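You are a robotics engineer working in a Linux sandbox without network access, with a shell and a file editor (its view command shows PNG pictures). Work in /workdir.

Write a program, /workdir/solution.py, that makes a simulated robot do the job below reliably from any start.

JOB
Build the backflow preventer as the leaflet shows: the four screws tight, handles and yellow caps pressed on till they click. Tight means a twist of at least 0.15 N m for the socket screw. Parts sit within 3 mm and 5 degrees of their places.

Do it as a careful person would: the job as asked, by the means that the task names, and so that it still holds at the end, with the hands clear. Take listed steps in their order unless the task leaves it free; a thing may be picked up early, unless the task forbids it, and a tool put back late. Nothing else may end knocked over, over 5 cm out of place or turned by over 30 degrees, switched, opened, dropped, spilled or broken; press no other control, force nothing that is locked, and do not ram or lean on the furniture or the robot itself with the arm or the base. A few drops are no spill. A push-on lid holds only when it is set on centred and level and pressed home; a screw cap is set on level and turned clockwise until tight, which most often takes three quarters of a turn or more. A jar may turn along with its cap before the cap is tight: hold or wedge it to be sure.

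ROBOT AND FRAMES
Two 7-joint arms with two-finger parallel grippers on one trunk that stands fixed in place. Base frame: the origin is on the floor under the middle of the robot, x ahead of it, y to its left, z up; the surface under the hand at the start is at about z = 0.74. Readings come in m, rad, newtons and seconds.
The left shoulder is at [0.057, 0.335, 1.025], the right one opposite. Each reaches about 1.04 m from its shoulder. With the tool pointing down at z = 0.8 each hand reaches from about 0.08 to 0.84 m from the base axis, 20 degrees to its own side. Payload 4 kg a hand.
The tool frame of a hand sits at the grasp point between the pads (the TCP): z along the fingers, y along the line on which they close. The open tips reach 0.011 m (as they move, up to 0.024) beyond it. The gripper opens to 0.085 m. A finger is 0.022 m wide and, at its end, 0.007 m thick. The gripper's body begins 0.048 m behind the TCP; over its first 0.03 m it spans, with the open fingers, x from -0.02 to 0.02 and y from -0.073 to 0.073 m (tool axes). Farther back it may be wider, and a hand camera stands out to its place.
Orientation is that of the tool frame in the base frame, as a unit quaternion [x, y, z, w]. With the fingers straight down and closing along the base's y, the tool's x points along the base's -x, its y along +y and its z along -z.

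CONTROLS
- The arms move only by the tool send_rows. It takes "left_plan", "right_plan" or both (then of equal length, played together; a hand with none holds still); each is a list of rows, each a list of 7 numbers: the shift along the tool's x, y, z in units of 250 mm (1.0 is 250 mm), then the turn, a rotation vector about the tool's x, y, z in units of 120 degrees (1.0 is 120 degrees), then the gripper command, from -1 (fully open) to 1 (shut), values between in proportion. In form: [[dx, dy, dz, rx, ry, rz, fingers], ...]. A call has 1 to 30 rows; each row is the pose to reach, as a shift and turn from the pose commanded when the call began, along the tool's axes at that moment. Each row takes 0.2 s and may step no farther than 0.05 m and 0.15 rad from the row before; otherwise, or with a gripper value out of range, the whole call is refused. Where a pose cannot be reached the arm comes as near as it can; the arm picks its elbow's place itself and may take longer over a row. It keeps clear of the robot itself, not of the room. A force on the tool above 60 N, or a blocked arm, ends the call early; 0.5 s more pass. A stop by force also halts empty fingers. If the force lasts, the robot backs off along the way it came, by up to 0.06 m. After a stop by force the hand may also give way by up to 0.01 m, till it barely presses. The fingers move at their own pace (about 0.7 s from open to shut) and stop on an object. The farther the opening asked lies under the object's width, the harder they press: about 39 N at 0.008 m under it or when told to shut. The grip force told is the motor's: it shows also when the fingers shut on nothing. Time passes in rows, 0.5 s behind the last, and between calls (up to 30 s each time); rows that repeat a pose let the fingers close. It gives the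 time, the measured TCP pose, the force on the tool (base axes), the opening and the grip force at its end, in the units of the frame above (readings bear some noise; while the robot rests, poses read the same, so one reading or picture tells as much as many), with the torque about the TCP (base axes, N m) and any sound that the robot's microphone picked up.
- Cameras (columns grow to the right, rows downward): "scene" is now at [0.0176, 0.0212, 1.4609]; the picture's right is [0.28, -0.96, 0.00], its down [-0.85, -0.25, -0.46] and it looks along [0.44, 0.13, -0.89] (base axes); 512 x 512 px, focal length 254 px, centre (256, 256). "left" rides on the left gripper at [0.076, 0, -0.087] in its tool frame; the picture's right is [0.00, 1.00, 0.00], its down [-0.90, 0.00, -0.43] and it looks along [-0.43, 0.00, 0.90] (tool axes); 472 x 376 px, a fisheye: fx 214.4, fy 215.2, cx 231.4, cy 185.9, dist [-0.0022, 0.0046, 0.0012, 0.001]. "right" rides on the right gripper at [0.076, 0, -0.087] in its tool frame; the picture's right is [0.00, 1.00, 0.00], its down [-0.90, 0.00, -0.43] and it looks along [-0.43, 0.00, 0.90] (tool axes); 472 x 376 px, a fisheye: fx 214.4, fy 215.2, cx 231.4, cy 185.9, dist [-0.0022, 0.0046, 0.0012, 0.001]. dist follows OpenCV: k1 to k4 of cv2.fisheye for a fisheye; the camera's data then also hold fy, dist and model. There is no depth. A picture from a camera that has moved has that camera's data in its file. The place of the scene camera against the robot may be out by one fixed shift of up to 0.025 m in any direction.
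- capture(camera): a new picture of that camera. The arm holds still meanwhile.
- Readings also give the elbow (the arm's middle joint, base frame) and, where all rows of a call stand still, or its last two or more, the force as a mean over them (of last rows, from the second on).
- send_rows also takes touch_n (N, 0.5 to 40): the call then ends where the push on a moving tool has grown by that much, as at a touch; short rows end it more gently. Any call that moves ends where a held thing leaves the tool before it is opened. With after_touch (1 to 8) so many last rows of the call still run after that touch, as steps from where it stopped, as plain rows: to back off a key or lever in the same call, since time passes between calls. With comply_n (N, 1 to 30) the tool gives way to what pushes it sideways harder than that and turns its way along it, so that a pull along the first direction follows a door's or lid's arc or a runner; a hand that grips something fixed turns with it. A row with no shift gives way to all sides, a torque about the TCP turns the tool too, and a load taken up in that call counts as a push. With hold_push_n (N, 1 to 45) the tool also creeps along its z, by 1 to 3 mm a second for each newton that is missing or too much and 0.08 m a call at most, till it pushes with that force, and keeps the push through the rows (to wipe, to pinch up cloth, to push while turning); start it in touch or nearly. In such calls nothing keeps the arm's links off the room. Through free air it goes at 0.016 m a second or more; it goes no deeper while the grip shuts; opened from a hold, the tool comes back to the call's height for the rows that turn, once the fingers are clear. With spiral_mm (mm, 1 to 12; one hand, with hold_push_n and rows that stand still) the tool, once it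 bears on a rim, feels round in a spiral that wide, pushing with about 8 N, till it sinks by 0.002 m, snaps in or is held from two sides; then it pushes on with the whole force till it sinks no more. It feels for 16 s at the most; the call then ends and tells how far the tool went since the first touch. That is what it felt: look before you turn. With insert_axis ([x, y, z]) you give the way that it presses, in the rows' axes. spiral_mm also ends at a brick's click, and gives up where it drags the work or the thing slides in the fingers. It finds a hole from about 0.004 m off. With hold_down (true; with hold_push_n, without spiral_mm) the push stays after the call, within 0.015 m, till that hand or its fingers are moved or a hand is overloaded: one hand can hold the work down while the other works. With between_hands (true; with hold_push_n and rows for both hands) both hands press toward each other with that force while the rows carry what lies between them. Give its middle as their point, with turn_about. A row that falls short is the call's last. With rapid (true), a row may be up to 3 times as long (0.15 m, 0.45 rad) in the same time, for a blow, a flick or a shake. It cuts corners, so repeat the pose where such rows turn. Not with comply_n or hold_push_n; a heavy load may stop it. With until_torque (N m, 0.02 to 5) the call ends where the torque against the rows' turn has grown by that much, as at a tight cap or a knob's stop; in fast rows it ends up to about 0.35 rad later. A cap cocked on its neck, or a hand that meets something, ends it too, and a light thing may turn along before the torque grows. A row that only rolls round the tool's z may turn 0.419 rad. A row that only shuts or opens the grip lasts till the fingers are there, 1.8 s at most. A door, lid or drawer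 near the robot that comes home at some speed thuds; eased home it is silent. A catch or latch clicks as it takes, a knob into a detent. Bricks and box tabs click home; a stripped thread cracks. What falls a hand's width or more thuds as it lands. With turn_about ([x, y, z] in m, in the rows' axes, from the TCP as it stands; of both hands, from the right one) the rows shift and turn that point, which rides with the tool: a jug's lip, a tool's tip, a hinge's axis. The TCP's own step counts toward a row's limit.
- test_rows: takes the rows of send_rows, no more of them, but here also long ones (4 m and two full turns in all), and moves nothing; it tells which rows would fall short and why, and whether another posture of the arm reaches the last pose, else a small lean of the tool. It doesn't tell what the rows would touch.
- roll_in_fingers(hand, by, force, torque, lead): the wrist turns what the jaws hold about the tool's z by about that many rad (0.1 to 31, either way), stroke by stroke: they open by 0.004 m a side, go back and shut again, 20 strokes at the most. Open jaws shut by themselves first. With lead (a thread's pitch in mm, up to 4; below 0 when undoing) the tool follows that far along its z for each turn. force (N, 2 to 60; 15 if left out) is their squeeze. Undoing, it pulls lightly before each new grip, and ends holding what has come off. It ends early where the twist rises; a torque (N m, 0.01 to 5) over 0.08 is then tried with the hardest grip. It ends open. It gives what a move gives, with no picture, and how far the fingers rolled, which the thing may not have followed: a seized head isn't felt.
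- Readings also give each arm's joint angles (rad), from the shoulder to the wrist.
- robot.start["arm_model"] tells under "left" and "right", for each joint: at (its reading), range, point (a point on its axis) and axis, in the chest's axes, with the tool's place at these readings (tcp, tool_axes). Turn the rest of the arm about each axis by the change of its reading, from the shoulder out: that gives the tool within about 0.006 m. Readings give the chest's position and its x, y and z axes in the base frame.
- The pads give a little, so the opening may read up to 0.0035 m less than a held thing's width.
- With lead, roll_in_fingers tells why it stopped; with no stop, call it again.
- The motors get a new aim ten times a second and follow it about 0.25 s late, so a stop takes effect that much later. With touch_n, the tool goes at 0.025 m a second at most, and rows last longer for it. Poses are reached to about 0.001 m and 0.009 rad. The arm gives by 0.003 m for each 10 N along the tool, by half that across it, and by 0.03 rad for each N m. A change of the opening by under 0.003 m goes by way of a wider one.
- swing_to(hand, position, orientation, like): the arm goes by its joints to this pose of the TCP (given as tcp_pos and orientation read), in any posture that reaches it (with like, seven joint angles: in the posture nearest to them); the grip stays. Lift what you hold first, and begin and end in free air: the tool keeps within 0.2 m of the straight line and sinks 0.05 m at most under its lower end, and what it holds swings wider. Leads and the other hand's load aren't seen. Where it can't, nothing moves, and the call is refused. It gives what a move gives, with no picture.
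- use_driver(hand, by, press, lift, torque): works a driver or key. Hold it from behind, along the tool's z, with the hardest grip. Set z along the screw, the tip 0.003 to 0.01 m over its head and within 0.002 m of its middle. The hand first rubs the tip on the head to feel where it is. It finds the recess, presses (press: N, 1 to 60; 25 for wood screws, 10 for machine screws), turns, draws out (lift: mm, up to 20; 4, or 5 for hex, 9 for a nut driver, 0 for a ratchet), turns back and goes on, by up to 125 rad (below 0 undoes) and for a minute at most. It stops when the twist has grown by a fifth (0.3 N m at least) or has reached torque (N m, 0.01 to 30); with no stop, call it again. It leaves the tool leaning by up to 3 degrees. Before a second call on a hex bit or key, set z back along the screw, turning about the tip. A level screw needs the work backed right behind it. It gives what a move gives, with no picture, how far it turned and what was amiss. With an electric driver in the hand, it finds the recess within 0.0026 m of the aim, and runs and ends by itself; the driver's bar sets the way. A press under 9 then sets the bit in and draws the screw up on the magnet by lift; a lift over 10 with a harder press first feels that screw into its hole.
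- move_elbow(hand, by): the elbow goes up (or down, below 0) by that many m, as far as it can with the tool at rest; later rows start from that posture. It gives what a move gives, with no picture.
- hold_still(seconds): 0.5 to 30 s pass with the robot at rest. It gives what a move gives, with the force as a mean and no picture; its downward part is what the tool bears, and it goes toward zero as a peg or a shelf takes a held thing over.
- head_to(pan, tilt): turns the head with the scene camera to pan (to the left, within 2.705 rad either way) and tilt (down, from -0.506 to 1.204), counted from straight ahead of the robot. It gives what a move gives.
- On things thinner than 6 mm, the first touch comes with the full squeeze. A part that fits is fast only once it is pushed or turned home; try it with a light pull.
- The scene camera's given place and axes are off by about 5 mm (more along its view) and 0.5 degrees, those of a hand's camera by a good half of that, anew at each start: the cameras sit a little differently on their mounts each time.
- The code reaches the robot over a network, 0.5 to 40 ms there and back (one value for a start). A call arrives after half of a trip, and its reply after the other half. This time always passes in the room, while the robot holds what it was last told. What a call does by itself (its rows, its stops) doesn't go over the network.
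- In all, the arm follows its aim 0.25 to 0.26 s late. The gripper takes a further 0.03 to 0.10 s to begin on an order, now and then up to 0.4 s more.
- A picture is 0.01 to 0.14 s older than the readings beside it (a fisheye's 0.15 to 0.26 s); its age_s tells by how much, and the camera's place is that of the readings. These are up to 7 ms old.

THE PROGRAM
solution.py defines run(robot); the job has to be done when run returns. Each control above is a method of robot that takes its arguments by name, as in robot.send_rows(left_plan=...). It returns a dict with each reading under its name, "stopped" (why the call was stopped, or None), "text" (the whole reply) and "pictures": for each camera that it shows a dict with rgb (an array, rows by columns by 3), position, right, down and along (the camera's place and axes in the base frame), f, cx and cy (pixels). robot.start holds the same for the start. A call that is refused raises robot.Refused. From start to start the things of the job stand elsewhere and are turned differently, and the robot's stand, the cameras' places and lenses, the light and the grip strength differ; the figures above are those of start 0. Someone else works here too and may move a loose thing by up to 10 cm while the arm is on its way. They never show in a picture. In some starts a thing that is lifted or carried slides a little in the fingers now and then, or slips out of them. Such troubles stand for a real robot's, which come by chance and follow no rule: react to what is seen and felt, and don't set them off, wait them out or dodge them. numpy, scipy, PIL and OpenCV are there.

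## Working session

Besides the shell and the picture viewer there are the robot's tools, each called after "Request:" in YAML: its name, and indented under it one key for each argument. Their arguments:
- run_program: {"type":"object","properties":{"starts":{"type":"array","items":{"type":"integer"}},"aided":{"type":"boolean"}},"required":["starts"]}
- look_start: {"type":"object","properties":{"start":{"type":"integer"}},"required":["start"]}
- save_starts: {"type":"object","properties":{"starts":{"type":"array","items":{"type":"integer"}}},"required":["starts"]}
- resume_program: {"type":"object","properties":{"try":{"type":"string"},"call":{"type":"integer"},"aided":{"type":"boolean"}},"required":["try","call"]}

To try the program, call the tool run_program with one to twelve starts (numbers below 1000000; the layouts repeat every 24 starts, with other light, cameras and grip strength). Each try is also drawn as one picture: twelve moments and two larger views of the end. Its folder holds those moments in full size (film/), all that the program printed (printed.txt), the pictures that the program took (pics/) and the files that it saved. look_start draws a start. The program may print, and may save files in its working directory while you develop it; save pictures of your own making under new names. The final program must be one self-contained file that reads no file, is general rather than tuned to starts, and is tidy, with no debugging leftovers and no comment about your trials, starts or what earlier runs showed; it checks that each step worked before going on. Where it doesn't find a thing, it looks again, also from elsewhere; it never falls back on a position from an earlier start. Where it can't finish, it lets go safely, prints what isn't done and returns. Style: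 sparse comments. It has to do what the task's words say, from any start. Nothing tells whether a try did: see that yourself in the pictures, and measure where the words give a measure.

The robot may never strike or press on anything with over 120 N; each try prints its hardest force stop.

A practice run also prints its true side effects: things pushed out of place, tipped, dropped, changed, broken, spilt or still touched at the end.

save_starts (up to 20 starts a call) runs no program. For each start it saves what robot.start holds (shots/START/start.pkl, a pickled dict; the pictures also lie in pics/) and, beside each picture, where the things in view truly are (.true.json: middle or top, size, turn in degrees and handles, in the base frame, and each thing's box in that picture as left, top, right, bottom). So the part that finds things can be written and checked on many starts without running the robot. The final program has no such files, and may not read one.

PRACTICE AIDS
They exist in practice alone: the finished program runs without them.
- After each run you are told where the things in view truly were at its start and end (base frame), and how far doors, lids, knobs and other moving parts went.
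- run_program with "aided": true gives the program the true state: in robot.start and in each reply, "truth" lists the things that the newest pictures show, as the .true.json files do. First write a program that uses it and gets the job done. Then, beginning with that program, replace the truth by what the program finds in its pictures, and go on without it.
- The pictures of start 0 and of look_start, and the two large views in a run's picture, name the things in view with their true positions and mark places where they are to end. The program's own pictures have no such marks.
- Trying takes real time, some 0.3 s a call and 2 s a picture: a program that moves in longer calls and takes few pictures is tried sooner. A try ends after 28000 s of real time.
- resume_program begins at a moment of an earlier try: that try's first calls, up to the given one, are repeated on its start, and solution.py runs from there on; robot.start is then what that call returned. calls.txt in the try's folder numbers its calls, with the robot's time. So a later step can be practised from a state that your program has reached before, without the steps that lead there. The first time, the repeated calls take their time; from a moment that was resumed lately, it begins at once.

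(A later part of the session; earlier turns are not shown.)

```bash
cd /workdir && cat src/b_models.py src/d_arm.py
```

```text
BORES = [(0, -21), (0, 21)]
SCREW_HOLES = [(-18, 58), (18, -58), (18, 58), (-18, -58)]
STEMS = [(0, -130), (0, 130)]
COCKS = [(0, -90), (0, 90), (-50, 0)]


def plate_holes(radius, z, places):
    return [(x, y, radius, z) for x, y in places]


FLANGE = Shape([slab(28, 69, -0.1, 0, corner=9)], plate_holes(15.7, 0, BORES) + plate_holes(4, 0, SCREW_HOLES), 3)
BODY = Shape([slab(28, 69, -10, 0, corner=9), slab(22, 43, -60, -10), slab(14, 185, -47, -17),
              slab(14, 7, -37, -23, x=-36), disc(6.5, -38, -12, -50, 0)]
             + [disc(8.5, -17, -4, x, y) for x, y in COCKS] + [disc(5, -4, 7, x, y) for x, y in COCKS]
             + [p for _, y in STEMS for p in (slab(18, 27, -50, -14, y=y), disc(9, -14, -4, y=y),
                                              slab(4, 4, -4, 7, y=y), slab(18, 8, -60, -14, y=y * 1.28),
                                              slab(31, 8, -60, -55, y=y * 1.28))], FLANGE.holes)
SEAT = Shape([disc(15.5, 0, 19.5)], [(0, 0, 9, 19.5), (0, 0, 9, 0), (0, 0, 15.5, 3.5), (0, 0, 15.5, 16)])
POPPET = Shape([disc(7.6, 0, 12.4), disc(13, 12.4, 15.2), disc(7.4, 15.2, 31.8)])
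GASKET = Shape([slab(27.9, 69, 0, 3.2, corner=9.5)],
               plate_holes(16, 3.2, BORES) + plate_holes(4.8, 3.2, SCREW_HOLES), 3)
COVER = Shape([slab(28, 69, 0, 7, corner=9)] + [disc(8.7, 6, 13.3, x, y) for x, y in SCREW_HOLES]
              + [disc(19.2, 6, 31, x, y) for x, y in BORES], plate_holes(4.8, 13.3, SCREW_HOLES), 3)
SCREW = Shape([disc(4, 0, 25.3), disc(6.5, 25.3, 33)], [(0, 0, 3.3, 33)], 1.5)
HANDLE = Shape([disc(9, 0, 18.3), slab(3.4, 26.4, 2.3, 16.5)], [(0, 0, 4.6, 0), (0, 0, 9, 11.7)])
CAP = Shape([disc(7.3, 0, 13), disc(8, 13, 15.6)], [(0, 0, 5.3, 0)], 1.5)
KEY_IN_BLOCK = Shape([slab(45, 27, 0, 42), disc(3.3, 42, 94), disc(7, 94, 115), slab(48, 7.5, 114.5, 121.5)], step=3)
KEY_PLACE = at(z=10)
KEY_BAR, BAR_ON_KEY = Shape([disc(8, -47, 47)]), at(z=108) @ spin(y=PI / 2)
BODY_POINTS = BODY.surface()


# ---------------------------------------------------------------- arms

UPPER_ARM, FOREARM, WRIST = 420.8, 314.5, 309.6
CAMERA = np.array([76.3, 0.0, -86.6])
TCP_IN_CAMERA = np.array([0.0, 31.6, 111.0])
OPEN = 85.0
TURN_UNIT = math.radians(120)


def tool(position, yaw, tilt=0.0):
    """A hand pose with a level closing line. At yaw 0 the camera is on the robot's side; tilt lowers it."""
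    return at(*position, yaw) @ spin(y=PI - tilt)


def fingertip(gap):
    """How far the fingers reach beyond the TCP."""
    return float(np.interp(gap, (0, 15, 31, 44, 56, 70, 85), (23.9, 24.1, 23.4, 21.9, 19.6, 16, 11)))


def jaws(gap):
    tip, half = fingertip(gap), gap / 2
    prisms = [slab(20, 38, -80, -48)]
    for side in (-1, 1):
        prisms += [slab(11, 3.5, tip - 40, tip, y=side * (half + 3.5)),
                   slab(11, 6.4, tip - 40, tip - 7, y=side * (half + 6.4)),
                   slab(12.5, 11, tip - 44, tip - 39, y=side * (half + 11)),
                   slab(14, 15, tip - 48, tip - 43, y=side * (half + 15)),
                   slab(14, 17.5, tip - 56, tip - 47, y=side * (half + 17.5)),
                   slab(19.5, 9, -60, tip - 55, y=side * (half * 0.6 + 10)),
                   slab(14, 13, -100, tip - 56, y=side * (half * 0.45 + 44))]
    return prisms


@lru_cache(maxsize=None)
def hand_shape(gap):
    return Shape(jaws(gap) + [disc(40, -160, -78), disc(48, -360, -160), slab(30, 15, -135, -83, x=67),
                              slab(14, 22, -122, -83, x=-43), slab(15, 44, -170, -140, x=63)])


def hand_view(picture, pose, gap, mount):
    """The camera is placed from the tool's reading, so that both hands see in one frame."""
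    axes = np.array([picture[k] for k in ("right", "down", "along")]).T
    view = View(dict(picture, position=(pose[:3, 3] - axes @ TCP_IN_CAMERA) / 1000), mount)
    return view.without([(Shape(jaws(gap)), pose)])


def between(start, end, step=40.0, turn=None, turn_step=0.13):
    """Poses from start (left out) to end, turning about the vertical by turn, else the short way round."""
    turn = wrapped(heading(end) - heading(start)) if turn is None else turn
    rest = Rotation.from_matrix((inverse(start) @ at(yaw=-turn) @ end)[:3, :3]).as_rotvec()
    count = max(1, math.ceil(distance(start, end) / step), math.ceil(math.hypot(turn, *rest) / turn_step))
    return [frame(start[:3, 3] + s * (end - start)[:3, 3], (at(yaw=s * turn) @ start @ spin(*s * rest))[:3, :3])
            for s in np.arange(1, count + 1) / count]


@dataclass
class Load:
    part: object
    held: np.ndarray    # its pose in the hand
    width: float


class Arm:
    def __init__(self, robot, side):
        self.robot, self.side, self.sign = robot, side, 1 if side == "left" else -1
        points = robot.start["arm_model"][side]["point"]
        self.shoulder = 1000 * (np.array([*points[0][:2], points[1][2]]) + robot.start["chest position"])
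        self.mount = np.zeros(6)
        self.command, self.load, self.heard = -1.0, None, ""
        self.read(robot.start)

    def read(self, reply):
        self.reply = reply  #D
        self.stopped = reply["stopped"]
        self.heard += str(reply.get("heard", ""))
        self.pose = frame(1000 * np.array(reply[self.side + "_tcp_pos"]),
                          Rotation.from_quat(reply[self.side + "_orientation"]).as_matrix())
        self.gap = 1000 * reply[self.side + "_finger_gap"]
        self.elbow = 1000 * np.array(reply[self.side + "_elbow"])
        self.force = np.array(reply.get(self.side + "_mean force", reply[self.side + "_ft_force"]))
        self.torque = np.array(reply[self.side + "_ft_torque"])

    def call(self, control, **arguments):
        try:
            self.read(control(**arguments))
        except self.robot.Refused as refusal:
            raise Failed(f"the robot refused a move: {refusal}") from None
        if self.load and (self.gap < self.load.width - 4.5 or "left the tool" in (self.stopped or "")):
            load, self.load = self.load, None
            self.fingers(load.width + 7)
            raise Failed(f"the {load.part.kind.name} slipped out of the fingers")

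    def look(self):
        picture = self.robot.capture(camera=self.side)["pictures"][self.side]
        return hand_view(picture, self.pose, self.gap, self.mount)

    def contact(self):
        """Points just outside the hand where it bears on something, as the force and torque tell."""
        force = np.linalg.norm(self.force)
        steps = np.arange(-300, 100, 2)[:, None] * self.force / force
        line = self.pose[:3, 3] + 1000 * np.cross(self.force, self.torque) / force ** 2 + steps
        gaps = hand_shape(round(self.gap)).signed_distance(apply(inverse(self.pose), line))
        first = np.argmax(gaps <= max(gaps.min(), 0) + 0.5)
        return line[max(first - 4, 0):first + 1]

    def ring(self, pose):
        """The wrist as seen from the shoulder, and the level distances at which it may be."""
        wrist = pose[:3, 3] - WRIST * pose[:3, 2] - self.shoulder
        return wrist, max(255, 135 + 0.75 * wrist[2]), math.sqrt(max(724 ** 2 - wrist[2] ** 2, 0))

    def spare_reach(self, pose):
        wrist, near, far = self.ring(pose)
        return min(math.hypot(*wrist[:2]) - near, far - math.hypot(*wrist[:2]))

    def pulled_in(self, pose):
        wrist, near, far = self.ring(pose)
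        level = math.hypot(*wrist[:2])
        return shifted(pose, wrist * (1, 1, 0) * (np.clip(level, near + 0.1, far - 0.1) / level - 1))

    def top_elbow(self, pose):
        wrist = self.ring(pose)[0]
        span = np.linalg.norm(wrist)
        along = (UPPER_ARM ** 2 - FOREARM ** 2 + span ** 2) / (2 * span)
        up = UP - wrist * wrist[2] / span ** 2
        return wrist * along / span + up / np.linalg.norm(up) * math.sqrt(max(UPPER_ARM ** 2 - along ** 2, 0))

    def spare_turn(self, pose):
        """How far the wrist's joints are from their stops when the elbow is up."""
        forearm = (self.ring(pose)[0] - self.top_elbow(pose)) @ pose[:3, :3] / FOREARM
        bend = math.acos(np.clip(forearm[2], -1, 1))
        return min(abs(math.atan2(forearm[1], -forearm[0])), 3 * (2.04 - bend), 2 * bend)

    def rows(self, poses):
        steps = [inverse(self.pose) @ pose for pose in poses]
        return [[*(step[:3, 3] / 250), *(Rotation.from_matrix(step[:3, :3]).as_rotvec() / TURN_UNIT)]
                for step in steps]

    def send(self, rows, **options):
        plan = [[*map(float, row), self.command][:7] for row in rows]
        self.call(self.robot.send_rows, **{self.side + "_plan": plan}, **options)

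    def follow(self, poses, settle=2, **options):
        """Goes through the poses; any stop that was not asked for is a failure."""
        poses = [p for a, b in zip([self.pose] + poses, poses) for p in between(a, b, 46, turn_step=0.14)]
        setbacks = 0
        while poses:
            some, poses = between(self.pose, poses[0], 48, turn_step=0.145) + poses[1:20], poses[20:]
            self.send(self.rows(some + some[-1:] * (0 if poses else settle)), **options)
            if "left the tool" in (self.stopped or ""):
                poses = some[min(range(len(some)), key=lambda k: distance(some[k], self.pose)):] + poses
            elif self.stopped and options:
                return
            elif self.stopped:
                raise Failed(f"the {self.side} arm was stopped: {self.stopped}")
            elif distance(self.pose, some[-1]) > 12 or angle_between(self.pose, some[-1]) > 0.06:
                poses.insert(0, some[-1])
            else:
                continue
            setbacks += 1
            if setbacks > 2 or np.linalg.norm(self.force) > 8:
                raise Failed(f"the {self.side} arm fell short")

    def move(self, pose, step=40.0, **options):
        self.follow(between(self.pose, pose, step), **options)

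    def touch_down(self, pose, step):
        """Moves toward the pose until the tool has met something twice at the same place."""
        for attempt in range(5):
            start = self.pose
            self.move(pose, step, touch_n=4, settle=0)
            if not self.stopped or attempt and distance(start, self.pose) < 1:
                return

    def align(self, pose, point=(0, 0, 0), tolerance=0.35):
        """Brings a point that rides with the tool exactly to where pose puts it."""
        for attempt in range(7):
            if np.linalg.norm(self.force) > 8:
                raise Failed(f"something is in the {self.side} hand's way")
            error = apply(pose, point) - apply(self.pose, point)
            if math.hypot(*error[:2]) < tolerance + 0.03 * attempt and abs(error[2]) < 0.8 \
                    and angle_between(self.pose, pose) < 0.012:
                return
            aim = pose if angle_between(self.pose, pose) > 0.006 else self.pose
            self.move(shifted(aim, apply(self.pose, point) - apply(aim, point) + error * (0.7 if attempt else 1)),
                      settle=0)

    def across(self, goal, step=40.0):
        """The direct way to goal within reach, turning the way round that suits the wrist."""
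        short = wrapped(heading(goal) - heading(self.pose))
        ways = [[self.pulled_in(pose) for pose in between(self.pose, goal, step, turn)]
                for turn in (short, short - math.copysign(2 * PI, short))]
        return max(ways, key=lambda way: min(0.45, *map(self.spare_turn, way)))

    def glide(self, goal):
        self.follow(self.across(self.pulled_in(goal)))
        self.raise_elbow()

    def level(self, height, step=12.0, settle=0):
        """Up or down to this height, as straight as the reach allows."""
        goal = shifted(self.pose, (height - self.pose[2, 3]) * UP)
        self.follow([self.pulled_in(pose) for pose in between(self.pose, goal, step)], settle)

    def aim_fingers(self, gap):
        self.command = float(np.clip(1 - 2 * gap / OPEN, -1, 1))

    def fingers(self, gap):
        self.aim_fingers(gap)
        self.send([[0] * 6])

    def roll(self, angle, **options):
        count = math.ceil(abs(angle) / 0.4)
        self.send([[0, 0, 0, 0, 0, s * angle / TURN_UNIT] for s in np.arange(1, count + 1) / count], **options)

    def ratchet(self, count, stroke, lead):
        """Shuts the fingers, rolls clockwise, opens them as they were and rolls back, count times."""
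        rows, shares = [], np.linspace(0, 1, 5)
        for k in range(count):
            rows += [[0, 0, (k + s) * lead / 250, 0, 0, s * stroke / TURN_UNIT, 1] for s in shares]
            rows += [[0, 0, (k + 1) * lead / 250, 0, 0, s * stroke / TURN_UNIT] for s in shares[::-1]]
        self.send(rows)

    def relax(self):
        """Gives way until the tool bears next to nothing."""
        for _ in range(3):
            self.call(self.robot.hold_still, seconds=0.5)
            if np.linalg.norm(self.force) < 2.5:
                return
            self.send(self.rows([shifted(self.pose, self.force * (0.15, 0.15, 0.3))]))

    def swing(self, pose, joints):
        self.call(self.robot.swing_to, hand=self.side, position=(pose[:3, 3] / 1000).tolist(), like=joints,
                  orientation=Rotation.from_matrix(pose[:3, :3]).as_quat().tolist())

    def raise_elbow(self):
        missing = self.shoulder[2] + self.top_elbow(self.pose)[2] - self.elbow[2]
        if missing > 12:
            self.call(self.robot.move_elbow, hand=self.side, by=float(missing - 2) / 1000)

    def azimuth(self, point):
        return math.atan2(point[1] - self.shoulder[1], point[0] - self.shoulder[0])

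    def rest_pose(self):
        return tool((400, 580 * self.sign, 1000), PI + 0.63 * self.sign)

    def unfold(self):
        """From any posture in free air to the rest pose, with the elbow up."""
        self.swing(self.rest_pose(), [-0.63, 0.32, 0, 1.55, 0, 1.27, 0])
```

```bash
cd /workdir && cat src/e_finding.py
```

```text
# ---------------------------------------------------------------- finding the bench

AREA = 260, 420


def ramp(value, low, high):
    return np.clip((value - low) / (high - low), 0, 1)


def tints(image, white):
    """Log colour channels against the white of the picture."""
    logs = np.log(np.maximum(image, 0) + 12) - np.log(white + 12)
    return logs[..., 0], logs[..., 1], logs[..., 2]


def find_body(view):
    """The body's rough pose in a picture of the head camera, and how well the brass fits it."""
    grid = plane(at(600, 0, TABLE + 45), 600, 700, 4)
    image, seen = view.flatten(grid)
    red, green, blue = tints(image, view.white)
    brass = (ramp(red - blue, 0.3, 0.65) * ramp(green - blue, 0.1, 0.3) * ramp(red - green, 0, 0.1) * seen)
    best = (-1, None)
    for yaw in np.radians(np.arange(-88, 89, 2)):
        x, y, _ = np.moveaxis(np.abs(plane(at(yaw=-yaw), 200, 200, 4)), -1, 0)
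        body = ((x < 16) & (y < 170)) | ((x < 28) & (y < 69))
        beside = (x > 26) & (x < 55) & (y < 190) & ~body
        score = cv2.filter2D(brass, -1, body / body.sum() - 0.7 * beside / beside.sum(),
                             borderType=cv2.BORDER_CONSTANT)
        cell = np.unravel_index(score.argmax(), score.shape)
        if score[cell] > best[0]:
            best = score[cell], at(*grid[cell][:2], TABLE + FLANGE_HEIGHT, yaw) @ at(12, 0)
    return best


def find_flange(views, guess):
    grid = plane(guess, 110, 150, 1.5)
    fields = [(edge_field(image, 1.3) * seen, seen) for image, seen in (view.flatten(grid) for view in views)]
    field = sum(f for f, _ in fields) / np.maximum(sum(seen for _, seen in fields), 2)
    points, tangents = FLANGE.outline(1e4 * UP)
    best = (-1, None)
    for yaw in np.radians(np.arange(-10, 11, 2)):
        score = edge_match(field, apply(at(yaw=yaw), points), apply(at(yaw=yaw), tangents), 1.5)
        cell = np.unravel_index(score.argmax(), score.shape)
        if score[cell] > best[0]:
            best = score[cell], at(*grid[cell], heading(guess) + yaw)
    return best


def calibrate(views, body, mount, spread):
    """Fits a camera's mount and the body's pose to the flange together."""
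    numbers = fit(views, FLANGE, lambda n: body @ at(*n[:4]), [*spread, 3, 3, 3, 0.006, 0.006, 0.006],
                  (6, 4, 3, 2, 1.5, 1.5), mount=mount)
    return body @ at(*numbers[:4])


def find_leaflet(views, body):
    """The leaflet is the leaning plane behind the body on which the views' print coincides."""
    prints = []
    for view in views:
        grey = np.log(view.rgb.mean(2) + 12)
        detail = ndimage.gaussian_filter(grey, 2, (0, 1))
        prints.append(view.free * detail / np.sqrt(ndimage.gaussian_filter(detail ** 2, 6) + 0.0002))
    sheet = plane(spin(y=LEAFLET_LEAN - PI / 2) @ at(85, -20), 70, 190, 5)

    def foot(away, yaw):
        return body @ at(away, 0, -FLANGE_HEIGHT, yaw)

    def match(trial):
        samples = [view.sample(view.project(apply(foot(*trial), sheet)), p) for view, p in zip(views, prints)]
        return np.mean(sum(samples) ** 2 - sum(s ** 2 for s in samples))

    away, yaw = max(product(range(25, 220, 6), np.arange(-0.5, 0.51, 0.04)), key=match)
    return foot(*max(product(away + np.arange(-4, 5, 2), yaw + np.arange(-0.03, 0.031, 0.015)), key=match))


def find_clutter(views, area):
    """Points above the grey table that look coloured from all sides: blocks, tubes and tools."""
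    coloured = [(np.ptp(tints(view.rgb, view.white), axis=0) > 0.38).astype(np.float32) for view in views]
    cloud = []
    for height in range(4, 140, 10):
        grid = plane(area @ at(z=height), *AREA, 4)
        votes = seen_by = 0
        for view, mask in zip(views, coloured):
            pixels = view.project(grid)
            seen = view.sample(pixels, view.free) > 0.9
            votes, seen_by = votes + seen * (view.sample(pixels, mask) > 0.5), seen_by + seen
        cloud.append(grid[(seen_by >= 3) & (votes >= 0.8 * seen_by)])
    return np.vstack(cloud)


# ---------------------------------------------------------------- finding the parts

def redness(red, green, blue):
    return ramp(red - green, 0.1, 0.4) * ramp(blue - green, -0.45, -0.25)


def yellowness(red, green, blue):
    return ramp(np.minimum(red, green) - blue, 0.15, 0.5) * ramp(green - red, -0.4, -0.25)


def orangeness(red, green, blue):
    return ramp(red - green, 0.05, 0.25) * ramp(green - blue, 0.15, 0.35)


def blueness(red, green, blue):
    return ramp(blue - red, 0.25, 0.55)


def greenness(red, green, blue):
    return ramp(green - np.maximum(red, blue), 0.04, 0.15)


def greyness(red, green, blue):
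    return ramp(np.maximum(np.abs(red - blue), np.abs(red - green)), 0.5, 0.3)


def paleness(red, green, blue):
    return greyness(red, green, blue) * ramp(green, -1.2, -0.7)


def darkness(red, green, blue):
    return greyness(red, green, blue) * ramp(green, -0.2, -0.6)


def around(radius, z):
    return [(radius * math.cos(a), radius * math.sin(a), z) for a in np.arange(8) * PI / 4]


def plate_spots(z):
    return [(x, y, z) for x in (-22, 22) for y in (-42, 0, 42)] + [(0, y, z) for y in (-62, -48, 48, 62)]


@dataclass(eq=False)
class Grip:
    width: float
    pose: np.ndarray    # of the tool, on the upright part
    cost: float
    plain: bool


def grips(width, tip, low, high, twists=(0,), cost=0, aside=(0,)):
    """Grips with the fingertips at height tip and the pads between low and high: tilted, shifted and twisted."""
    pad = [(x, 0, -z) for x in np.arange(-10.75, 11, 0.5) for z in np.arange(0.25, 30, 0.5)]
    found = []
    for tilt in (0, -0.15, 0.15, -0.25, -0.3, 0.3, -0.45, 0.45, -0.6, 0.6, -0.75, -0.95, -1.15):
        tips = tool((0, 0, max(tip, low + 11 * abs(math.sin(tilt)))), 0, tilt)
        x, _, z = apply(tips, pad).T
        covered = x[z < high]
        for shift, twist, far in product((0, -5, 5, -9, 9), twists, aside):
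            offset = shift - covered.mean()
            if np.sum(np.abs(covered + offset) < 1) >= min(24, 5 * (high - low)):
                pose = at(yaw=twist) @ shifted(tips, (offset + far, 0, 0)) @ at(z=-fingertip(width))
                found.append(Grip(width, pose, cost + 7 * abs(tilt) + (shift / 4) ** 2 + 3 * abs(twist) + abs(far) / 4,
                                  not (shift or twist or far or cost or tilt == -0.25 or tilt < -0.7)))
    return found


def side_grips(kind, width, patch, half_x, half_z):
    """Grips from all round on two opposite patches of a toppled part. The y of their frame runs between them."""
    spots = list(product(np.linspace(-half_x, half_x, 5), [0], np.linspace(-half_z, half_z, 15)))
    tilts = [PI / 2] if kind.round and abs(patch[2, 1]) > 0.5 else np.arange(-15, 17) * PI / 16
    found = []
    for tilt, across, deep in product(tilts, (0, -3, 3, -6, 6, -8.5, 8.5), (-0.5, 2, 5)):
        tips = tool((0, 0, 0), 0, tilt) @ at(across, 0, deep)
        x, _, z = apply(inverse(tips), spots).T
        inset = np.minimum(11 - np.abs(x), -z)
        share, pose = np.mean(inset > 1), patch @ tips @ at(z=-fingertip(width))
        if share > 0.25 and inset.max() > 2.8 \
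                and hand_shape(width + 2).signed_distance(apply(inverse(pose), kind.points)).min() > 0:
            found.append(Grip(width, pose, 9 - 3 * share + 1.5 * max(5 - inset.max(), 0), False))
    return found


def sides(width, z, half_height, half_width=0, yaw=0):
    return width, at(z=z, yaw=yaw), half_width, half_height


def ends(length, half_width):
    return length, at(z=length / 2) @ spin(x=PI / 2), half_width, half_width


@dataclass(eq=False)
class Kind:
    name: str
    shape: Shape
    colour: object
    spots: list         # where its colour shows
    level: float        # height of its clearest rim
    grips: list = ()
    places: list = ()   # on the body
    home: float = 0.0   # height of its foot there
    entry: float = 0.0  # lift at which it meets its counterpart
    hover: float = 0.0  # lift at which it is clear of the body
    rest: float = 0.0   # height of its foot on the bench
    falls: list = ()    # other ways to rest: tilt, and height of the clearest edges
    patches: list = ()  # where it can be gripped then
    round: bool = True
    clicks: bool = False

    def __post_init__(self):
        self.spots, self.points = np.array(self.spots, float), self.shape.surface()
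        self.plain_grips = [grip for grip in self.grips if grip.plain]
        self.middle = self.points[:, 2].max() / 2 * UP
        self.stances = [(at(z=self.rest), self.rest + self.level)]
        for tilt, level in self.falls:
            pose = spin(y=tilt) @ frame(-self.middle)
            self.stances.append((shifted(pose, -self.shape.lowest(pose) * UP), level))

    @cached_property
    def side_grips(self):
        return [grip for patch in self.patches for grip in side_grips(self, *patch)]

    @cached_property
    def turns(self):
        """The turns about its axis under which a grip stays the same."""
        return [at(yaw=yaw) for yaw in (np.arange(24) * PI / 12 if self.round else (PI / 2, -PI / 2))]

    def tinted(self, image, white):
        """How much each pixel has this colour. Glare pales it, and a burnt-out pixel may be yellow."""
        channels = np.array(tints(image, white))
        boosted = channels + 2.5 * ramp(image.max(-1), 190, 235) * (channels - channels.mean(0))
        burnt = (self.colour is yellowness) * 0.6 * ramp(np.minimum(image[..., 0], image[..., 1]), 240, 252)
        return np.max([self.colour(*channels), self.colour(*boosted), burnt], 0)


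KINDS = {kind.name: kind for kind in (
    Kind("seat", SEAT, paleness, around(12, 19.5), 19.5, grips(31, 11.5, 11, 19.5), BORES, -10, 10, 22,
         falls=[(PI / 2, 17)], patches=[sides(31, 9.7, 9.7), ends(19.5, 11)]),
    Kind("poppet", POPPET, redness, around(10.5, 15.2) + around(3, 31.8), 15.2, grips(14.8, 19, 17, 31.8),
         BORES, -2, 11.5, 15, falls=[(1.16, 14), (1.9, 11), (PI, 19)],
         patches=[sides(26, 13.8, 1.4), ends(31.8, 5)]),
    Kind("gasket", GASKET, greenness, plate_spots(3.2), 3.2,
         grips(55.8, -1.5, -6, 3.2) + grips(55.8, 0.9, 0.9, 3.2, cost=5, aside=(0, -20, 20))
         + grips(18.8, 0.9, 0.9, 3.2, (PI / 2,))[:1], [(0, 0)], 0, 9.5, 34, rest=18, falls=[(0, 3.2)], round=False),
    Kind("cover", COVER, darkness, plate_spots(7), 7, grips(56, 2, 1.3, 7, aside=(0, -16, 16)),
         [(0, 0)], 3, 6.5, 31, round=False),
    Kind("screw", SCREW, paleness, around(5, 33), 33, grips(13, 24.5, 21, 33), SCREW_HOLES, -1, 17.3, 21,
         falls=[(1.45, 6), (PI, 7.7)], patches=[sides(13, 29.1, 3.8), sides(8, 11, 10), ends(33, 2.8)]),
    Kind("handle", HANDLE, blueness, around(5, 18) + [(0, y, 16.5) for y in (-22, -15, 15, 22)], 16.5,
         grips(18, 5, 2, 18, (0, -0.3, 0.3)) + grips(52.8, 11.5, 9, 16.5, (PI / 2,)), STEMS, -3, 10, 14,
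         falls=[(PI / 2, 11), (PI, 16)], patches=[sides(52.8, 9.4, 7, 2.5, PI / 2), ends(18.3, 6)],
         round=False, clicks=True),
    Kind("cap", CAP, yellowness, around(5, 15.6) + around(4, 4)[::2], 15.6, grips(16, 5, 2, 15.6), COCKS, -3, 10, 14,
         falls=[(PI / 2, 9), (PI, 15.6)], patches=[sides(16, 7.8, 7.8), ends(15.6, 5)], clicks=True))}
BLOCK = Kind("key in its block", KEY_IN_BLOCK, orangeness, [(x, y, 121.5) for x in (-36, -12, 12, 36) for y in (-4, 4)],
             121.5, round=False)
KEY = Kind("key", Shape([disc(3.3, 0, 84), disc(7, 84, 100), slab(48, 8, 100, 116)]), None, [], 116,
           entry=32, hover=40, round=False)


@dataclass(eq=False)
class Part:
    kind: Kind
    pose: np.ndarray
    examined: bool = False

    @property
    def middle(self):
        return apply(self.pose, self.kind.middle)

    @property
    def top(self):
        points = self.points
        highest = points[points[:, 2] > points[:, 2].max() - 0.5]
        return np.array([*(highest.min(0) + highest.max(0))[:2] / 2, points[:, 2].max()])

    @property
    def upright(self):
        return self.pose[2, 2] > 0.97 or not self.kind.patches

    @property
    def points(self):
        return apply(self.pose, self.kind.points)

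    @property
    def spots(self):
        return apply(self.pose, self.kind.spots)

    @property
    def placed(self):
        return self.kind.shape, self.pose

    def overlaps(self, other):
        """Whether the middle of one lies over or under the other."""
        return any(a.kind.shape.signed_distance(apply(inverse(a.pose), b.middle + np.arange(-40, 41)[:, None] * UP)).min()
                   < 3 for a, b in ((self, other), (other, self)))

    def sits_at(self, place, slack=1.0):
        error = inverse(place) @ self.pose
        off = apply(error, self.kind.middle) - self.kind.middle
        skew = 0 if self.kind.round else abs(wrapped(2 * heading(error))) / 2
        return (math.hypot(*off[:2]) + 50 * skew < slack * (1.5 if self.kind.round else 0.9)
                and abs(off[2]) < 2 * slack and error[2, 2] > math.cos(0.07 * slack))


def sharpness(view, point):
    """How much a view counts for a thing at this point: near and steep views count most."""
    way = view.eye - point
    span = np.linalg.norm(way, axis=-1)
    return (200 / np.maximum(span, 170)) ** 2 * (way[..., 2] / span) ** 2


def likeness(views, kind, pose, others=()):
    """From 0 to 1: how well the views show this part at this pose; and how much they could tell."""
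    edges = colour = weights = 0
    for view in views:
        points, tangents = view.outline(kind.shape, pose, others)
        spots = view.project(apply(pose, kind.spots))
        if len(points) < 12:
            continue
        shown = view.inside(spots)
        weight = sharpness(view, pose[:3, 3]) * shown.mean() * len(points)
        edges += weight * view.agreement(*view.trace(pose, points, tangents)).mean()
        colour += weight * (kind.tinted(view.sample(spots), view.white) * shown).sum() / max(shown.sum(), 1)
        weights += weight
    return (max(edges, 0) / weights * ramp(colour / weights, 0.15, 0.7) if weights else 0), weights


@dataclass(eq=False)
class Sighting(Part):
    score: float = 0.0
    weight: float = 0.0     # how many edges it explains, and how sharply


def refine(views, kind, pose, reaches=(3, 2, 1.5), others=(), free=0.0):
    """Fits a part's pose to the views: on its level, or with free also in height and tilt."""
    middle = apply(pose, kind.middle)
    views = sorted(views, key=lambda view: -sharpness(view, middle) * view.shows(apply(pose, kind.level * UP)))[:5]

    def place(numbers):
        return shifted(turned(pose, middle, numbers[3:6]), numbers[:3]) @ at(yaw=numbers[6])

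    spread = [5, 5, 5 * free, 0.2 * free, 0.2 * free, 0.15 * (lean(pose) > 0.1), 0.1 * (not kind.round)]
    fitted = place(fit(views, kind.shape, place, spread, reaches, others))
    return Sighting(kind, fitted, False, *likeness(views, kind, fitted, others))


def change(view, earlier, grid):
    """From 0 to 1 on a grid: where a view differs from an earlier one."""
    (now, seen), (then, seen_then) = view.flatten(grid), earlier.flatten(grid)
    both = seen & seen_then
    ratio = ndimage.gaussian_filter(np.log((np.maximum(now, 0) + 25) / (np.maximum(then, 0) + 25)), (1, 1, 0))
    ratio -= np.median(ratio[both], 0) if both.any() else 0
    return ndimage.maximum_filter(np.where(both, ramp(np.abs(ratio).max(2), 0.1, 0.25), 1), 3)


def overlay(views, before, kind, grid):
    """The new edges and the part's colour on a level grid, averaged over the views."""
    field = colour = total = np.zeros(grid.shape[:2])
    for view, earlier in zip_longest(views, before):
        image, seen = view.flatten(grid)
        weight = ndimage.binary_erosion(seen, iterations=2) * sharpness(view, grid)
        field = field + weight * edge_field(image, 1.0) * (change(view, earlier, grid) if earlier else 1)
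        colour, total = colour + weight * kind.tinted(image, view.white), total + weight
    return field / (total + 0.05), (colour / (total + 0.01)).astype(np.float32)


def propose(views, kind, stance, level, area, half_x, half_y, count, before=(), step=1.5):
    """The likeliest poses of a part that rests in this stance on a level area and was not there before."""
    grid = plane(area @ at(z=level), half_x, half_y, step)
    field, colour = overlay(views, before, kind, grid)
    points, tangents = kind.shape.outline(apply(inverse(stance), 1e4 * UP))
    points, tangents, spots = apply(stance, points), tangents @ stance[:3, :3].T, apply(stance, kind.spots)
    lying = lean(stance) > 0.1
    near = np.abs(points[:, 2] - level) < (8 if lying else 2.5)
    spots = spots[(spots[:, 2] > level - 1) | (stance[2, 2] < 0.99)]
    yaws = np.arange(0, 2 * PI if lying else 0.01 if kind.round else PI, 3.0 / np.abs(points[:, :2]).max())
    scores = []
    for yaw in yaws:
        turn = at(yaw=yaw)
        tinted = cv2.filter2D(colour, -1, stencil(apply(turn, spots), 1, step).real.astype(np.float32))
        scores.append(edge_match(field, apply(turn, points[near]), apply(turn, tangents[near]), step)
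                      * ramp(tinted, 0.1, 0.7))
    best, turns = np.max(scores, 0), np.argmax(scores, 0)
    peaks = np.argwhere((best == ndimage.maximum_filter(best, 9)) & (best > 0.1))
    poses = [at(*grid[row, column][:2], area[2, 3], heading(area) + yaws[turns[row, column]])
             for row, column in sorted(peaks, key=lambda cell: -best[tuple(cell)])[:count]]
    return [pose @ at(yaw=turn) @ stance for pose in poses for turn in ((0, PI) if lying else (0,))]


def distinct(sightings, known=()):
    """The sightings, best first, that lie apart from the known parts and from better ones."""
    chosen = []
    for sighting in sightings:
        if not any(sighting.overlaps(other) for other in [*known, *chosen]):
            chosen.append(sighting)
    return chosen


def find_standing(views, kinds, area):
    """The parts of these kinds that stand on the bench, best first."""
    found = [refine(views, kind, pose) for kind in kinds
             for pose in propose(views, kind, *kind.stances[0], area, *AREA, 3 * len(kind.places) + 2)]
    globals()['FOUND'] = [(p.score, p) for p in found]  #D
    return sorted((part for part in found if part.score > 0.28), key=lambda part: -part.score)


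def hollowness(views, part, built):
    """From -1 to 1: whether the foot of a handle or cap shows a dark socket, and its top none."""
    votes = weights = 0
    for view, (z, side) in product(views, ((0, -1), (2 * part.kind.middle[2], 1))):
        way = apply(inverse(part.pose), view.eye) - z * UP
        facing = side * way[2] / np.linalg.norm(way)
        spots = apply(part.pose, around(1.5, z) + around(3, z) + around(6.3, z))
        pixels = view.project(spots)
        if facing > 0.3 and view.sample(pixels, view.free).mean() > 0.8 and hidden(spots, view.eye, built) < 0.1:
            light = np.log(np.maximum(view.sample(pixels).sum(1), 0) + 30)
            dark = ramp(np.median(light[16:]) - np.median(light[:16]), 0.05, 0.3)
            votes, weights = votes + facing * side * (0.4 - dark), weights + facing
    return votes / (0.6 * weights + 0.2)


def hidden(points, eye, things):
    """The share of the points that the things cover."""
    return np.any([shape.hides(apply(inverse(pose), points), apply(inverse(pose), eye)) for shape, pose in things],
                  0).mean()


def plausibility(views, part, table, built):
    """About 1 if the part has room and support at its pose, the views can tell, and it is the likely way round."""
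    points = part.points[::2]
    gaps = np.min([shape.clearance(apply(inverse(pose), points)) for shape, pose in built], 0)
    room = ramp(np.mean(gaps < -1), 0.3, 0.08) * ramp(points[:, 2].min() - table, -4, -1)
    shown = room and ramp(np.mean([hidden(part.spots, view.eye, built) for view in views]), 1, 0.6)
    support = 1 - 0.2 * ramp(min(gaps.min(), points[:, 2].min() - table), 2, 5)
    way_round = 1 - 0.15 * (part.pose[2, 2] < -0.8)
    if shown and part.kind.clicks:
        way_round = way_round ** 2 + 0.3 * hollowness(views, part, built)
    return room * shown * support * way_round


def find_lying(views, before, kind, areas, others, free, count, plausible):
    """Sightings of a part in any stance on any of the areas (pose and half sizes), less what the views before show."""
    def best(poses, count):
        poses = [pose for pose in poses if plausible(Part(kind, shifted(pose, 5 * free * UP)))]
        return sorted(poses, key=lambda pose: 0.5 * likeness(before, kind, pose, others)[0]
                      - likeness(views, kind, pose, others)[0])[:count]

    found = []
    for stance in kind.stances:
        poses = best([pose for area, *size in areas for pose in propose(views, kind, *stance, area, *size, count, before)], 4)
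        turns = [yaw * PI / 6 * UP for yaw in range(1, 12) if lean(stance[0]) > 0.1] + around(0.45, 0) * free
        poses += best([turned(pose, apply(pose, kind.middle), turn) for pose in poses[:2] for turn in turns], 3)
        found += [refine(views, kind, pose, (4, 3, 2, 1.5), others, free) for pose in poses]
    for part in found:
        part.score = (part.score - 0.8 * likeness(before, kind, part.pose, others)[0]) * plausible(part)
    return [part for part in found if part.score > 0.12]


def settled(pose, kind, table):
    """The pose set straight if it nearly is, else turned about its axis till its y is level, as the fingers need."""
    middle = apply(pose, kind.middle)
    if lean(pose) < 0.1 and abs(kind.shape.lowest(pose) - table) < 2.5:
        pose = turned(pose, middle, np.cross(pose[:3, 2], UP) * np.sign(pose[2, 2]))
        return shifted(pose, (table - kind.shape.lowest(pose)) * UP)
    if lean(pose) > (0.01 if kind.round else 0.8):
        return pose @ at(yaw=wrapped(2 * math.atan2(pose[2, 1], pose[2, 0])) / 2)
    return pose


def find_slide(view, hand, load):
    """The held part's pose in the hand if the view shows that it has slid, else None."""
    shape, offset = (KEY_BAR, BAR_ON_KEY) if load.part.kind is KEY else (load.part.kind.shape, np.eye(4))
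    pads = (fingertip(load.width) - 5) * UP

    def slid(x, z, turn):
        return shifted(turned(load.held, pads, (0, turn, 0)), (x, 0, z))

    def match(numbers):
        pose = hand @ slid(*numbers) @ offset
        points, tangents = view.outline(shape, pose)
        return view.agreement(*view.trace(pose, points, tangents)).mean() if len(points) > 12 else 0

    def settle(start, spread, reaches):
        return start + fit([view], shape, lambda n: hand @ slid(*start + n) @ offset, spread, reaches)

    def worth(numbers):
        return match(numbers) - 0.0015 * (numbers[0] ** 2 + numbers[1] ** 2) - 0.3 * numbers[2] ** 2

    starts = [np.array([0.82 * shift, 0.58 * shift, turn]) for shift in np.arange(-5, 5.1, 1.25)
              for turn in np.arange(-0.36, 0.37, 0.09)]
    best = max((settle(start, [0.5, 0.5, 0.05], (2, 1.5)) for start in sorted(starts, key=worth)[-4:]), key=worth)
    still = max((np.array([0.82 * shift, 0.58 * shift, turn]) for shift in (-0.8, -0.4, 0, 0.4, 0.8)
                 for turn in (-0.04, 0, 0.04)), key=match)
    log('   in hand', load.part.kind.name, best * (1, 1, 57.3), 'match %.2f worth %.2f still %.2f' % (match(best), worth(best), match(still)))  #D
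    globals()['SLIDE'] = best, worth(best), match(still), slid(*best)  #D
    return slid(*best) if worth(best) > max(match(still) + 0.08, 0.3) else None
```

```bash
cd /workdir && cat src/c_vision.py; cat dev/debug.py; cat dev/w6.py; cat dev/t26.py
```

```text
# ---------------------------------------------------------------- pictures

class View:
    """A picture with its camera. The mount holds the camera's error: shift, then turn."""

    def __init__(self, picture, mount=np.zeros(6)):
        left, _, right = np.linalg.svd(np.array([picture[k] for k in ("right", "down", "along")]).T)
        self.given = frame(1000 * np.array(picture["position"]), left @ right)
        self.rgb = np.asarray(picture["rgb"], np.float32)
        self.focal = np.array([picture["f"], picture.get("fy", picture["f"])])
        self.centre = np.array([picture["cx"], picture["cy"]])
        self.fisheye = picture["dist"] if picture.get("model") == "fisheye" else None
        self.mount, self.blockers = mount, []
        self.free = self.inside(np.dstack(np.indices(self.rgb.shape[:2])[::-1])).astype(np.float32)

    def camera(self, mount=None):
        mount = self.mount if mount is None else mount
        return self.given @ shifted(spin(*mount[3:]), mount[:3])

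    @property
    def eye(self):
        return self.camera()[:3, 3]

    def project(self, points, mount=None):
        q = apply(inverse(self.camera(mount)), points)
        if self.fisheye is None:
            scale = 1 / np.maximum(q[..., 2], 1)
        else:
            radius = np.maximum(np.hypot(q[..., 0], q[..., 1]), 1e-9)
            angle = np.arctan2(radius, q[..., 2])
            scale = angle * np.polyval([*self.fisheye[::-1], 1], angle ** 2) / radius
        return q[..., :2] * scale[..., None] * self.focal + self.centre

    def inside(self, pixels):
        height, width = self.rgb.shape[:2]
        within = (np.abs(pixels - (width / 2, height / 2)) < (width / 2 - 4, height / 2 - 4)).all(-1)
        return within & ((self.fisheye is None) | (np.linalg.norm(pixels - self.centre, axis=-1) < 225))

    def shows(self, point):
        return bool(self.sample(self.project(point[None]), self.free)[0] > 0.5)

    @cached_property
    def white(self):
        """The colour of the table: the median of the greyish pixels."""
        pixels = self.rgb[::3, ::3][self.free[::3, ::3] > 0]
        return np.median(pixels[np.ptp(pixels, axis=1) <= 0.35 * pixels.max(1)], 0)

    @cached_property
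    def field(self):
        field = edge_field(self.rgb)
        return np.dstack([field.real, field.imag]).astype(np.float32)

    def without(self, things):
        """The same picture without what these shapes cover at their poses."""
        covered = np.zeros(self.free.shape, np.uint8)
        for shape, pose in things:
            for prism in shape.prisms:
                levels = np.linspace(prism[5], prism[6], 2 + int((prism[6] - prism[5]) / 2))
                for polygon in self.project(apply(pose, rim(*prism[:5], 0, 3)[0] + levels[:, None, None] * UP)):
                    cv2.fillPoly(covered, [polygon.round().astype(np.int32)], 1)
        view = copy(self)
        view.free, view.blockers = self.free * (1 - cv2.dilate(covered, np.ones((3, 3)))), self.blockers + things
        return view

    def sample(self, pixels, image=None):
        pixels = pixels.astype(np.float32)
        if pixels.ndim == 2:
            return self.sample(pixels[None], image)[0]
        return cv2.remap(self.rgb if image is None else image, pixels[..., 0], pixels[..., 1], cv2.INTER_CUBIC)

    def flatten(self, grid):
        """The picture on the points of grid, and where it shows them."""
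        pixels = self.project(grid)
        return self.sample(pixels), self.sample(pixels, self.free) > 0.9

    def outline(self, shape, pose, others=()):
        """The edges of the placed shape that this picture can show, in the shape's own frame."""
        eye = self.eye
        points, tangents = shape.outline(apply(inverse(pose), eye))
        world = apply(pose, points)
        seen = self.inside(self.project(world))
        for other, place in [*self.blockers, *others]:
            back = inverse(place)
            seen[seen] = ~other.hides(apply(back, world[seen]), apply(back, eye))
        return points[seen], tangents[seen]

    def trace(self, pose, points, tangents):
        pixels = self.project(apply(pose, points))
        along = self.project(apply(pose, points + 0.1 * tangents)) - pixels
        return pixels, along / np.maximum(np.linalg.norm(along, axis=-1, keepdims=True), 1e-9)

    def agreement(self, pixels, along):
        """From -1 to 1: whether the picture has an edge at these pixels that runs this way."""
        field = self.sample(pixels, self.field)
        return field[..., 0] * (along[..., 1] ** 2 - along[..., 0] ** 2) - 2 * field[..., 1] * along.prod(-1)

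    def edges(self, pose, points, tangents, reach):
        """For each point: the edge found across it within reach px, its normal and a weight."""
        pixels, along = self.trace(pose, points, tangents)
        normal = along[:, ::-1] * (1, -1)
        way = np.arange(-reach - 1.5, reach + 1.51, 0.25)
        across = pixels[:, None] + way[:, None] * normal[:, None]
        profile = sum(self.sample(across + side * along[:, None]) for side in (-0.8, 0, 0.8)) / 3
        slope = 4 * np.linalg.norm(ndimage.gaussian_filter1d(profile, 2.0, axis=1, order=1), axis=2)
        peak = np.zeros(slope.shape, bool)
        peak[:, 6:-6] = (slope[:, 6:-6] >= slope[:, 5:-7]) & (slope[:, 6:-6] > slope[:, 7:-5])
        best = np.argmax(peak * np.sqrt(slope) * np.exp(-0.5 * (way / reach) ** 2), 1).clip(1, len(way) - 2)
        before, top, after = (slope[np.arange(len(best)), best + k] for k in (-1, 0, 1))
        offset = way[best] + 0.25 * np.clip(0.5 * (before - after) / np.minimum(before - 2 * top + after, -1e-6), -1, 1)
        weight = peak.any(1) * (top > 5) * np.minimum(top / 25, 1)
        return pixels + offset[:, None] * normal, normal, weight


def plane(pose, half_x, half_y, step):
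    """A grid of points in the xy plane of pose; rows run along y."""
    x, y = np.meshgrid(np.arange(-half_x, half_x + 0.01, step), np.arange(-half_y, half_y + 0.01, step))
    return apply(pose, np.dstack([x, y, 0 * x]))


def edge_field(image, blur=0.8):
    """Edge direction as a doubled angle, of length up to one whatever the contrast."""
    image = np.log(np.maximum(image, 0) + 25)
    slope = (ndimage.gaussian_filter(image, (blur, blur, 0), (0, 1, 0))
             + 1j * ndimage.gaussian_filter(image, (blur, blur, 0), (1, 0, 0)))
    return (slope ** 2).sum(2) / ((np.abs(slope) ** 2).sum(2) + (0.05 / blur) ** 2)


def stencil(points, values, step):
    half = int(np.abs(points[:, :2]).max() / step) + 2
    kernel = np.zeros((2 * half + 1, 2 * half + 1), complex)
    column, row = np.round(points[:, :2] / step).astype(int).T + half
    np.add.at(kernel, (row, column), values / len(points))
    return kernel


def edge_match(field, points, tangents, step):
    """How well level edges, centred on each cell in turn, agree with a flattened edge field."""
    kernel = stencil(points, -(tangents[:, 0] + 1j * tangents[:, 1]) ** 2, step)
    return sum(cv2.filter2D(part(field).astype(np.float32), -1, part(kernel).astype(np.float32),
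                            borderType=cv2.BORDER_CONSTANT) for part in (np.real, np.imag))


def fit(views, shape, place, spread, reaches, others=(), mount=None):
    """Finds the numbers for which the shape at place(numbers) lies on the edges in the views.

    spread says how far from zero each may be; with mount, the last six correct the camera."""
    scale = np.diag(np.array(spread, float))[:, np.flatnonzero(spread)]
    scaled = np.zeros(scale.shape[1])
    for reach in reaches:
        pose = place(scale @ scaled)
        found = []
        for view in views:
            points, tangents = view.outline(shape, pose, others)
            if len(points):
                found.append((view, points, *view.edges(pose, points, tangents, reach)))

        def errors(trial):
            moved = place(scale @ trial)
            camera = None if mount is None else (scale @ trial)[-6:]
            return np.concatenate([weight * ((view.project(apply(moved, points), camera) - edge) * normal).sum(1)
                                   for view, points, edge, normal, weight in found] + [0.3 * trial])

        scaled = least_squares(errors, scaled, loss="cauchy", f_scale=max(0.3, reach / 5), max_nfev=8).x
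        if mount is not None:
            mount[:] = (scale @ scaled)[-6:]
    return scale @ scaled


import pickle, time, traceback, builtins
np.set_printoptions(precision=2, suppress=True, linewidth=170)
_LOGF = open('log.txt', 'w')
_CLOCK = [0.0, 0]
def log(*a):
    builtins.print('%6.1f #%d' % tuple(_CLOCK), *a, file=_LOGF, flush=True)
def extra(rep):
    return ' | '.join(l for l in rep['text'].split('\n') if l and not l.startswith(('time','left_','right_','chest','head','left joints','right joints')))
class Spy:
    def __init__(s, robot):
        s.r = robot; s.start = robot.start; s.Refused = robot.Refused; s.f = open('calls.pkl', 'wb')
        pickle.dump(('start', {}, robot.start), s.f)
    def __getattr__(s, name):
        def call(**kw):
            try: rep = getattr(s.r, name)(**kw)
            except s.Refused as e:
                log('REFUSED', name, e); pickle.dump((name, kw, str(e)), s.f); s.f.flush(); raise
            _CLOCK[0] = rep.get('time', _CLOCK[0]); _CLOCK[1] += 1
            pickle.dump((name, kw, rep), s.f); s.f.flush()
            if name != 'capture':
                side = kw.get('hand') or ('left' if 'left_plan' in kw else 'right')
                if side + '_tcp_pos' in rep:
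                    opts = {k: v for k, v in kw.items() if 'plan' not in k and k not in ('hand', 'position', 'orientation', 'like')}
                    log('    .', name, side[0], len(kw.get(side + '_plan', ())), opts or '', np.array(rep[side + '_tcp_pos']) * 1000, 'gap %.1f' % (rep[side + '_finger_gap'] * 1000),
                        'grip', rep[side + '_grip_force'], 'F', rep[side + '_ft_force'], 'T', rep[side + '_ft_torque'], 'q', np.array(rep[side + '_joint angles']), extra(rep)[:600])
            else: log('    . capture', kw['camera'])
            return rep
        return call
_run = run
def run(robot):
    try: _run(Spy(robot))
    except BaseException:
        log(traceback.format_exc()); raise
def true_screw(job, screw):
    rep = job.robot.capture(camera=job.arm.side)
    for t in rep.get('truth', ()):
        if t['name'] == 'socket screw' and np.linalg.norm(np.array(t['centre'][:2]) * 1000 - screw.pose[:2, 3]) < 8:
            return t['yaw'], t['centre'][2]
_NAMES = {'check seat':'seat','check poppet':'poppet','cover gasket':'gasket','domed cover':'cover','socket screw':'screw','wing handle':'handle','test cap':'cap'}
def truth(job, rough):
    rep = job.robot.capture(camera=job.arm.side)
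    ts = [t for t in rep.get('truth', ()) if _NAMES.get(t['name']) == rough.kind.name]
    t = min(ts, key=lambda t: np.linalg.norm(np.array(t['centre']) * 1000 - rough.middle), default=None)
    return t and 'TRUE %s' % {k: v for k, v in t.items() if k not in ('name', 'box', 'handles')}
from w2 import *
def posed(K,m,ax,yaw=0):
    ax=np.array(ax,float); ax/=np.linalg.norm(ax)
    return Part(K,at(*m,math.atan2(ax[1],ax[0]) if abs(ax[2])<0.999 else yaw)@spin(y=math.acos(ax[2]))@frame(-K.middle),True)
CASES=[(1,447,'poppet',(375.1,92.1,751.7),(-0.79,-0.51,-0.32)),(0,518,'poppet',(233.5,-68.3,751.7),(-0.79,0.49,-0.32)),(2,561,'handle',(640,68.9,748.3),(-0.68,-0.73,0)),(4,441,'handle',(470.6,-10.9,748.3),(1,0.06,0)),
 (5,404,'cap',(438.4,29,748),(0.33,-0.94,0)),(5,842,'cap',(576,74,748),(0.45,-0.89,0)),(1,229,'seat',(545,111,807),(0.1,-1,0.05)),(7,880,'screw',(515,151,745.6),(0.75,0.66,0.12)),
 (6,243,'gasket',(483.2,84.1,801.6),(0,0,1),np.radians(-11)),(8,241,'gasket',(370.9,230.8,757.7),(-0.08,0,1)),(3,254,'poppet',(381,172,755.9),(0,0,-1)),(2,183,'cap',(683,34,747.8),(0,0,-1)),
 (5,233,'handle',(420.8,-88.4,749.15),(0,0,-1)),(7,432,'screw',(525,183,756.5),(0,0,-1))]
def case(i):
    s,t,k,m,ax,*y=CASES[i]; B=state(f'027_start{s}',t); K=KINDS[k]; p=posed(K,m,ax,*y); B.loose=[q for q in B.loose if q.kind is not K or np.linalg.norm(q.middle-p.middle)>15]; B.add_found(p); return B,p
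def chain(B,p,n=4):
    K=p.kind; out=[]; B.loose=[q for q in B.loose if q is p or q.kind is not K or not p.upright]
    for _ in range(n):
        t0=time.time()
        try: q,place,o=B.plan(K,None)
        except Failed as e: out.append('FAIL'); break
        B.loose.remove(q)
        sg=lambda P: np.degrees(lean(P))*-np.sign(P[2,0])
        out.append('%s %.0f %s w%.0f %.0f>%.0f (%.0fs)'%('drag' if place is None else 'fit' if place[2,3]>770 else 'stand' if place[2,2]>0.99 else 'lay',o.cost,o.arm.side[0],o.width,sg(o.grasp),sg(o.release),time.time()-t0))
        if place is None: p=Part(K,shifted(q.pose,(o.release-o.grasp)[:3,3]),True)
        elif place[2,3]>770 or place[2,2]>0.99 and K.patches: break
        else: p=Part(K,place,True)
        B.add_found(p)
    return ' | '.join(out)
if __name__=='__main__':
  for i in map(int,sys.argv[1:]):
    B,p=case(i); print(i,CASES[i][2],'%.2f'%p.pose[2,2],(inverse(B.body)@p.pose)[:3,3].round(),len(p.kind.side_grips),chain(B,p),flush=True)
from t23 import *
for s in map(int,sys.argv[1:]):
    J=truejob(s); t1=time.time(); line='%d n%d'%(s,len(J.loose))
    for part,place,plan in J.early_moves():
        line+=' E:%s %s%.0f'%(part.kind.name,plan.arm and plan.arm.side[0],plan.cost); part.pose=place
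    line+=' %.0fs'%(time.time()-t1)
    for kind in KINDS.values():
        line+=' |'+kind.name[:2]
        for k in range(9):
            if not J.open_places(kind): break
            try: part,place,plan=J.plan(kind,J.arm)
            except Failed as e: line+=' FAIL%s'%[(inverse(J.body)@p.pose)[:2,3].round() for p in J.loose if p.kind is kind]; break
            line+=' %s%.0f/%.0f'%(plan.arm.side[0],plan.cost,math.acos(min(1,-plan.grasp[2,2]))/0.15)+'w'*(kind.name=='handle' and plan.width>30); J.arm=plan.arm
            if place is None: line+='D'; part.pose=shifted(part.pose,(plan.release-plan.grasp)[:3,3])
            elif place[2,3]<741: line+='R'; part.pose=place
            else: J.loose.remove(part); part.pose=place; J.fitted.append(part)
    print(line,'%.0fs'%(time.time()-t1),flush=True)
```

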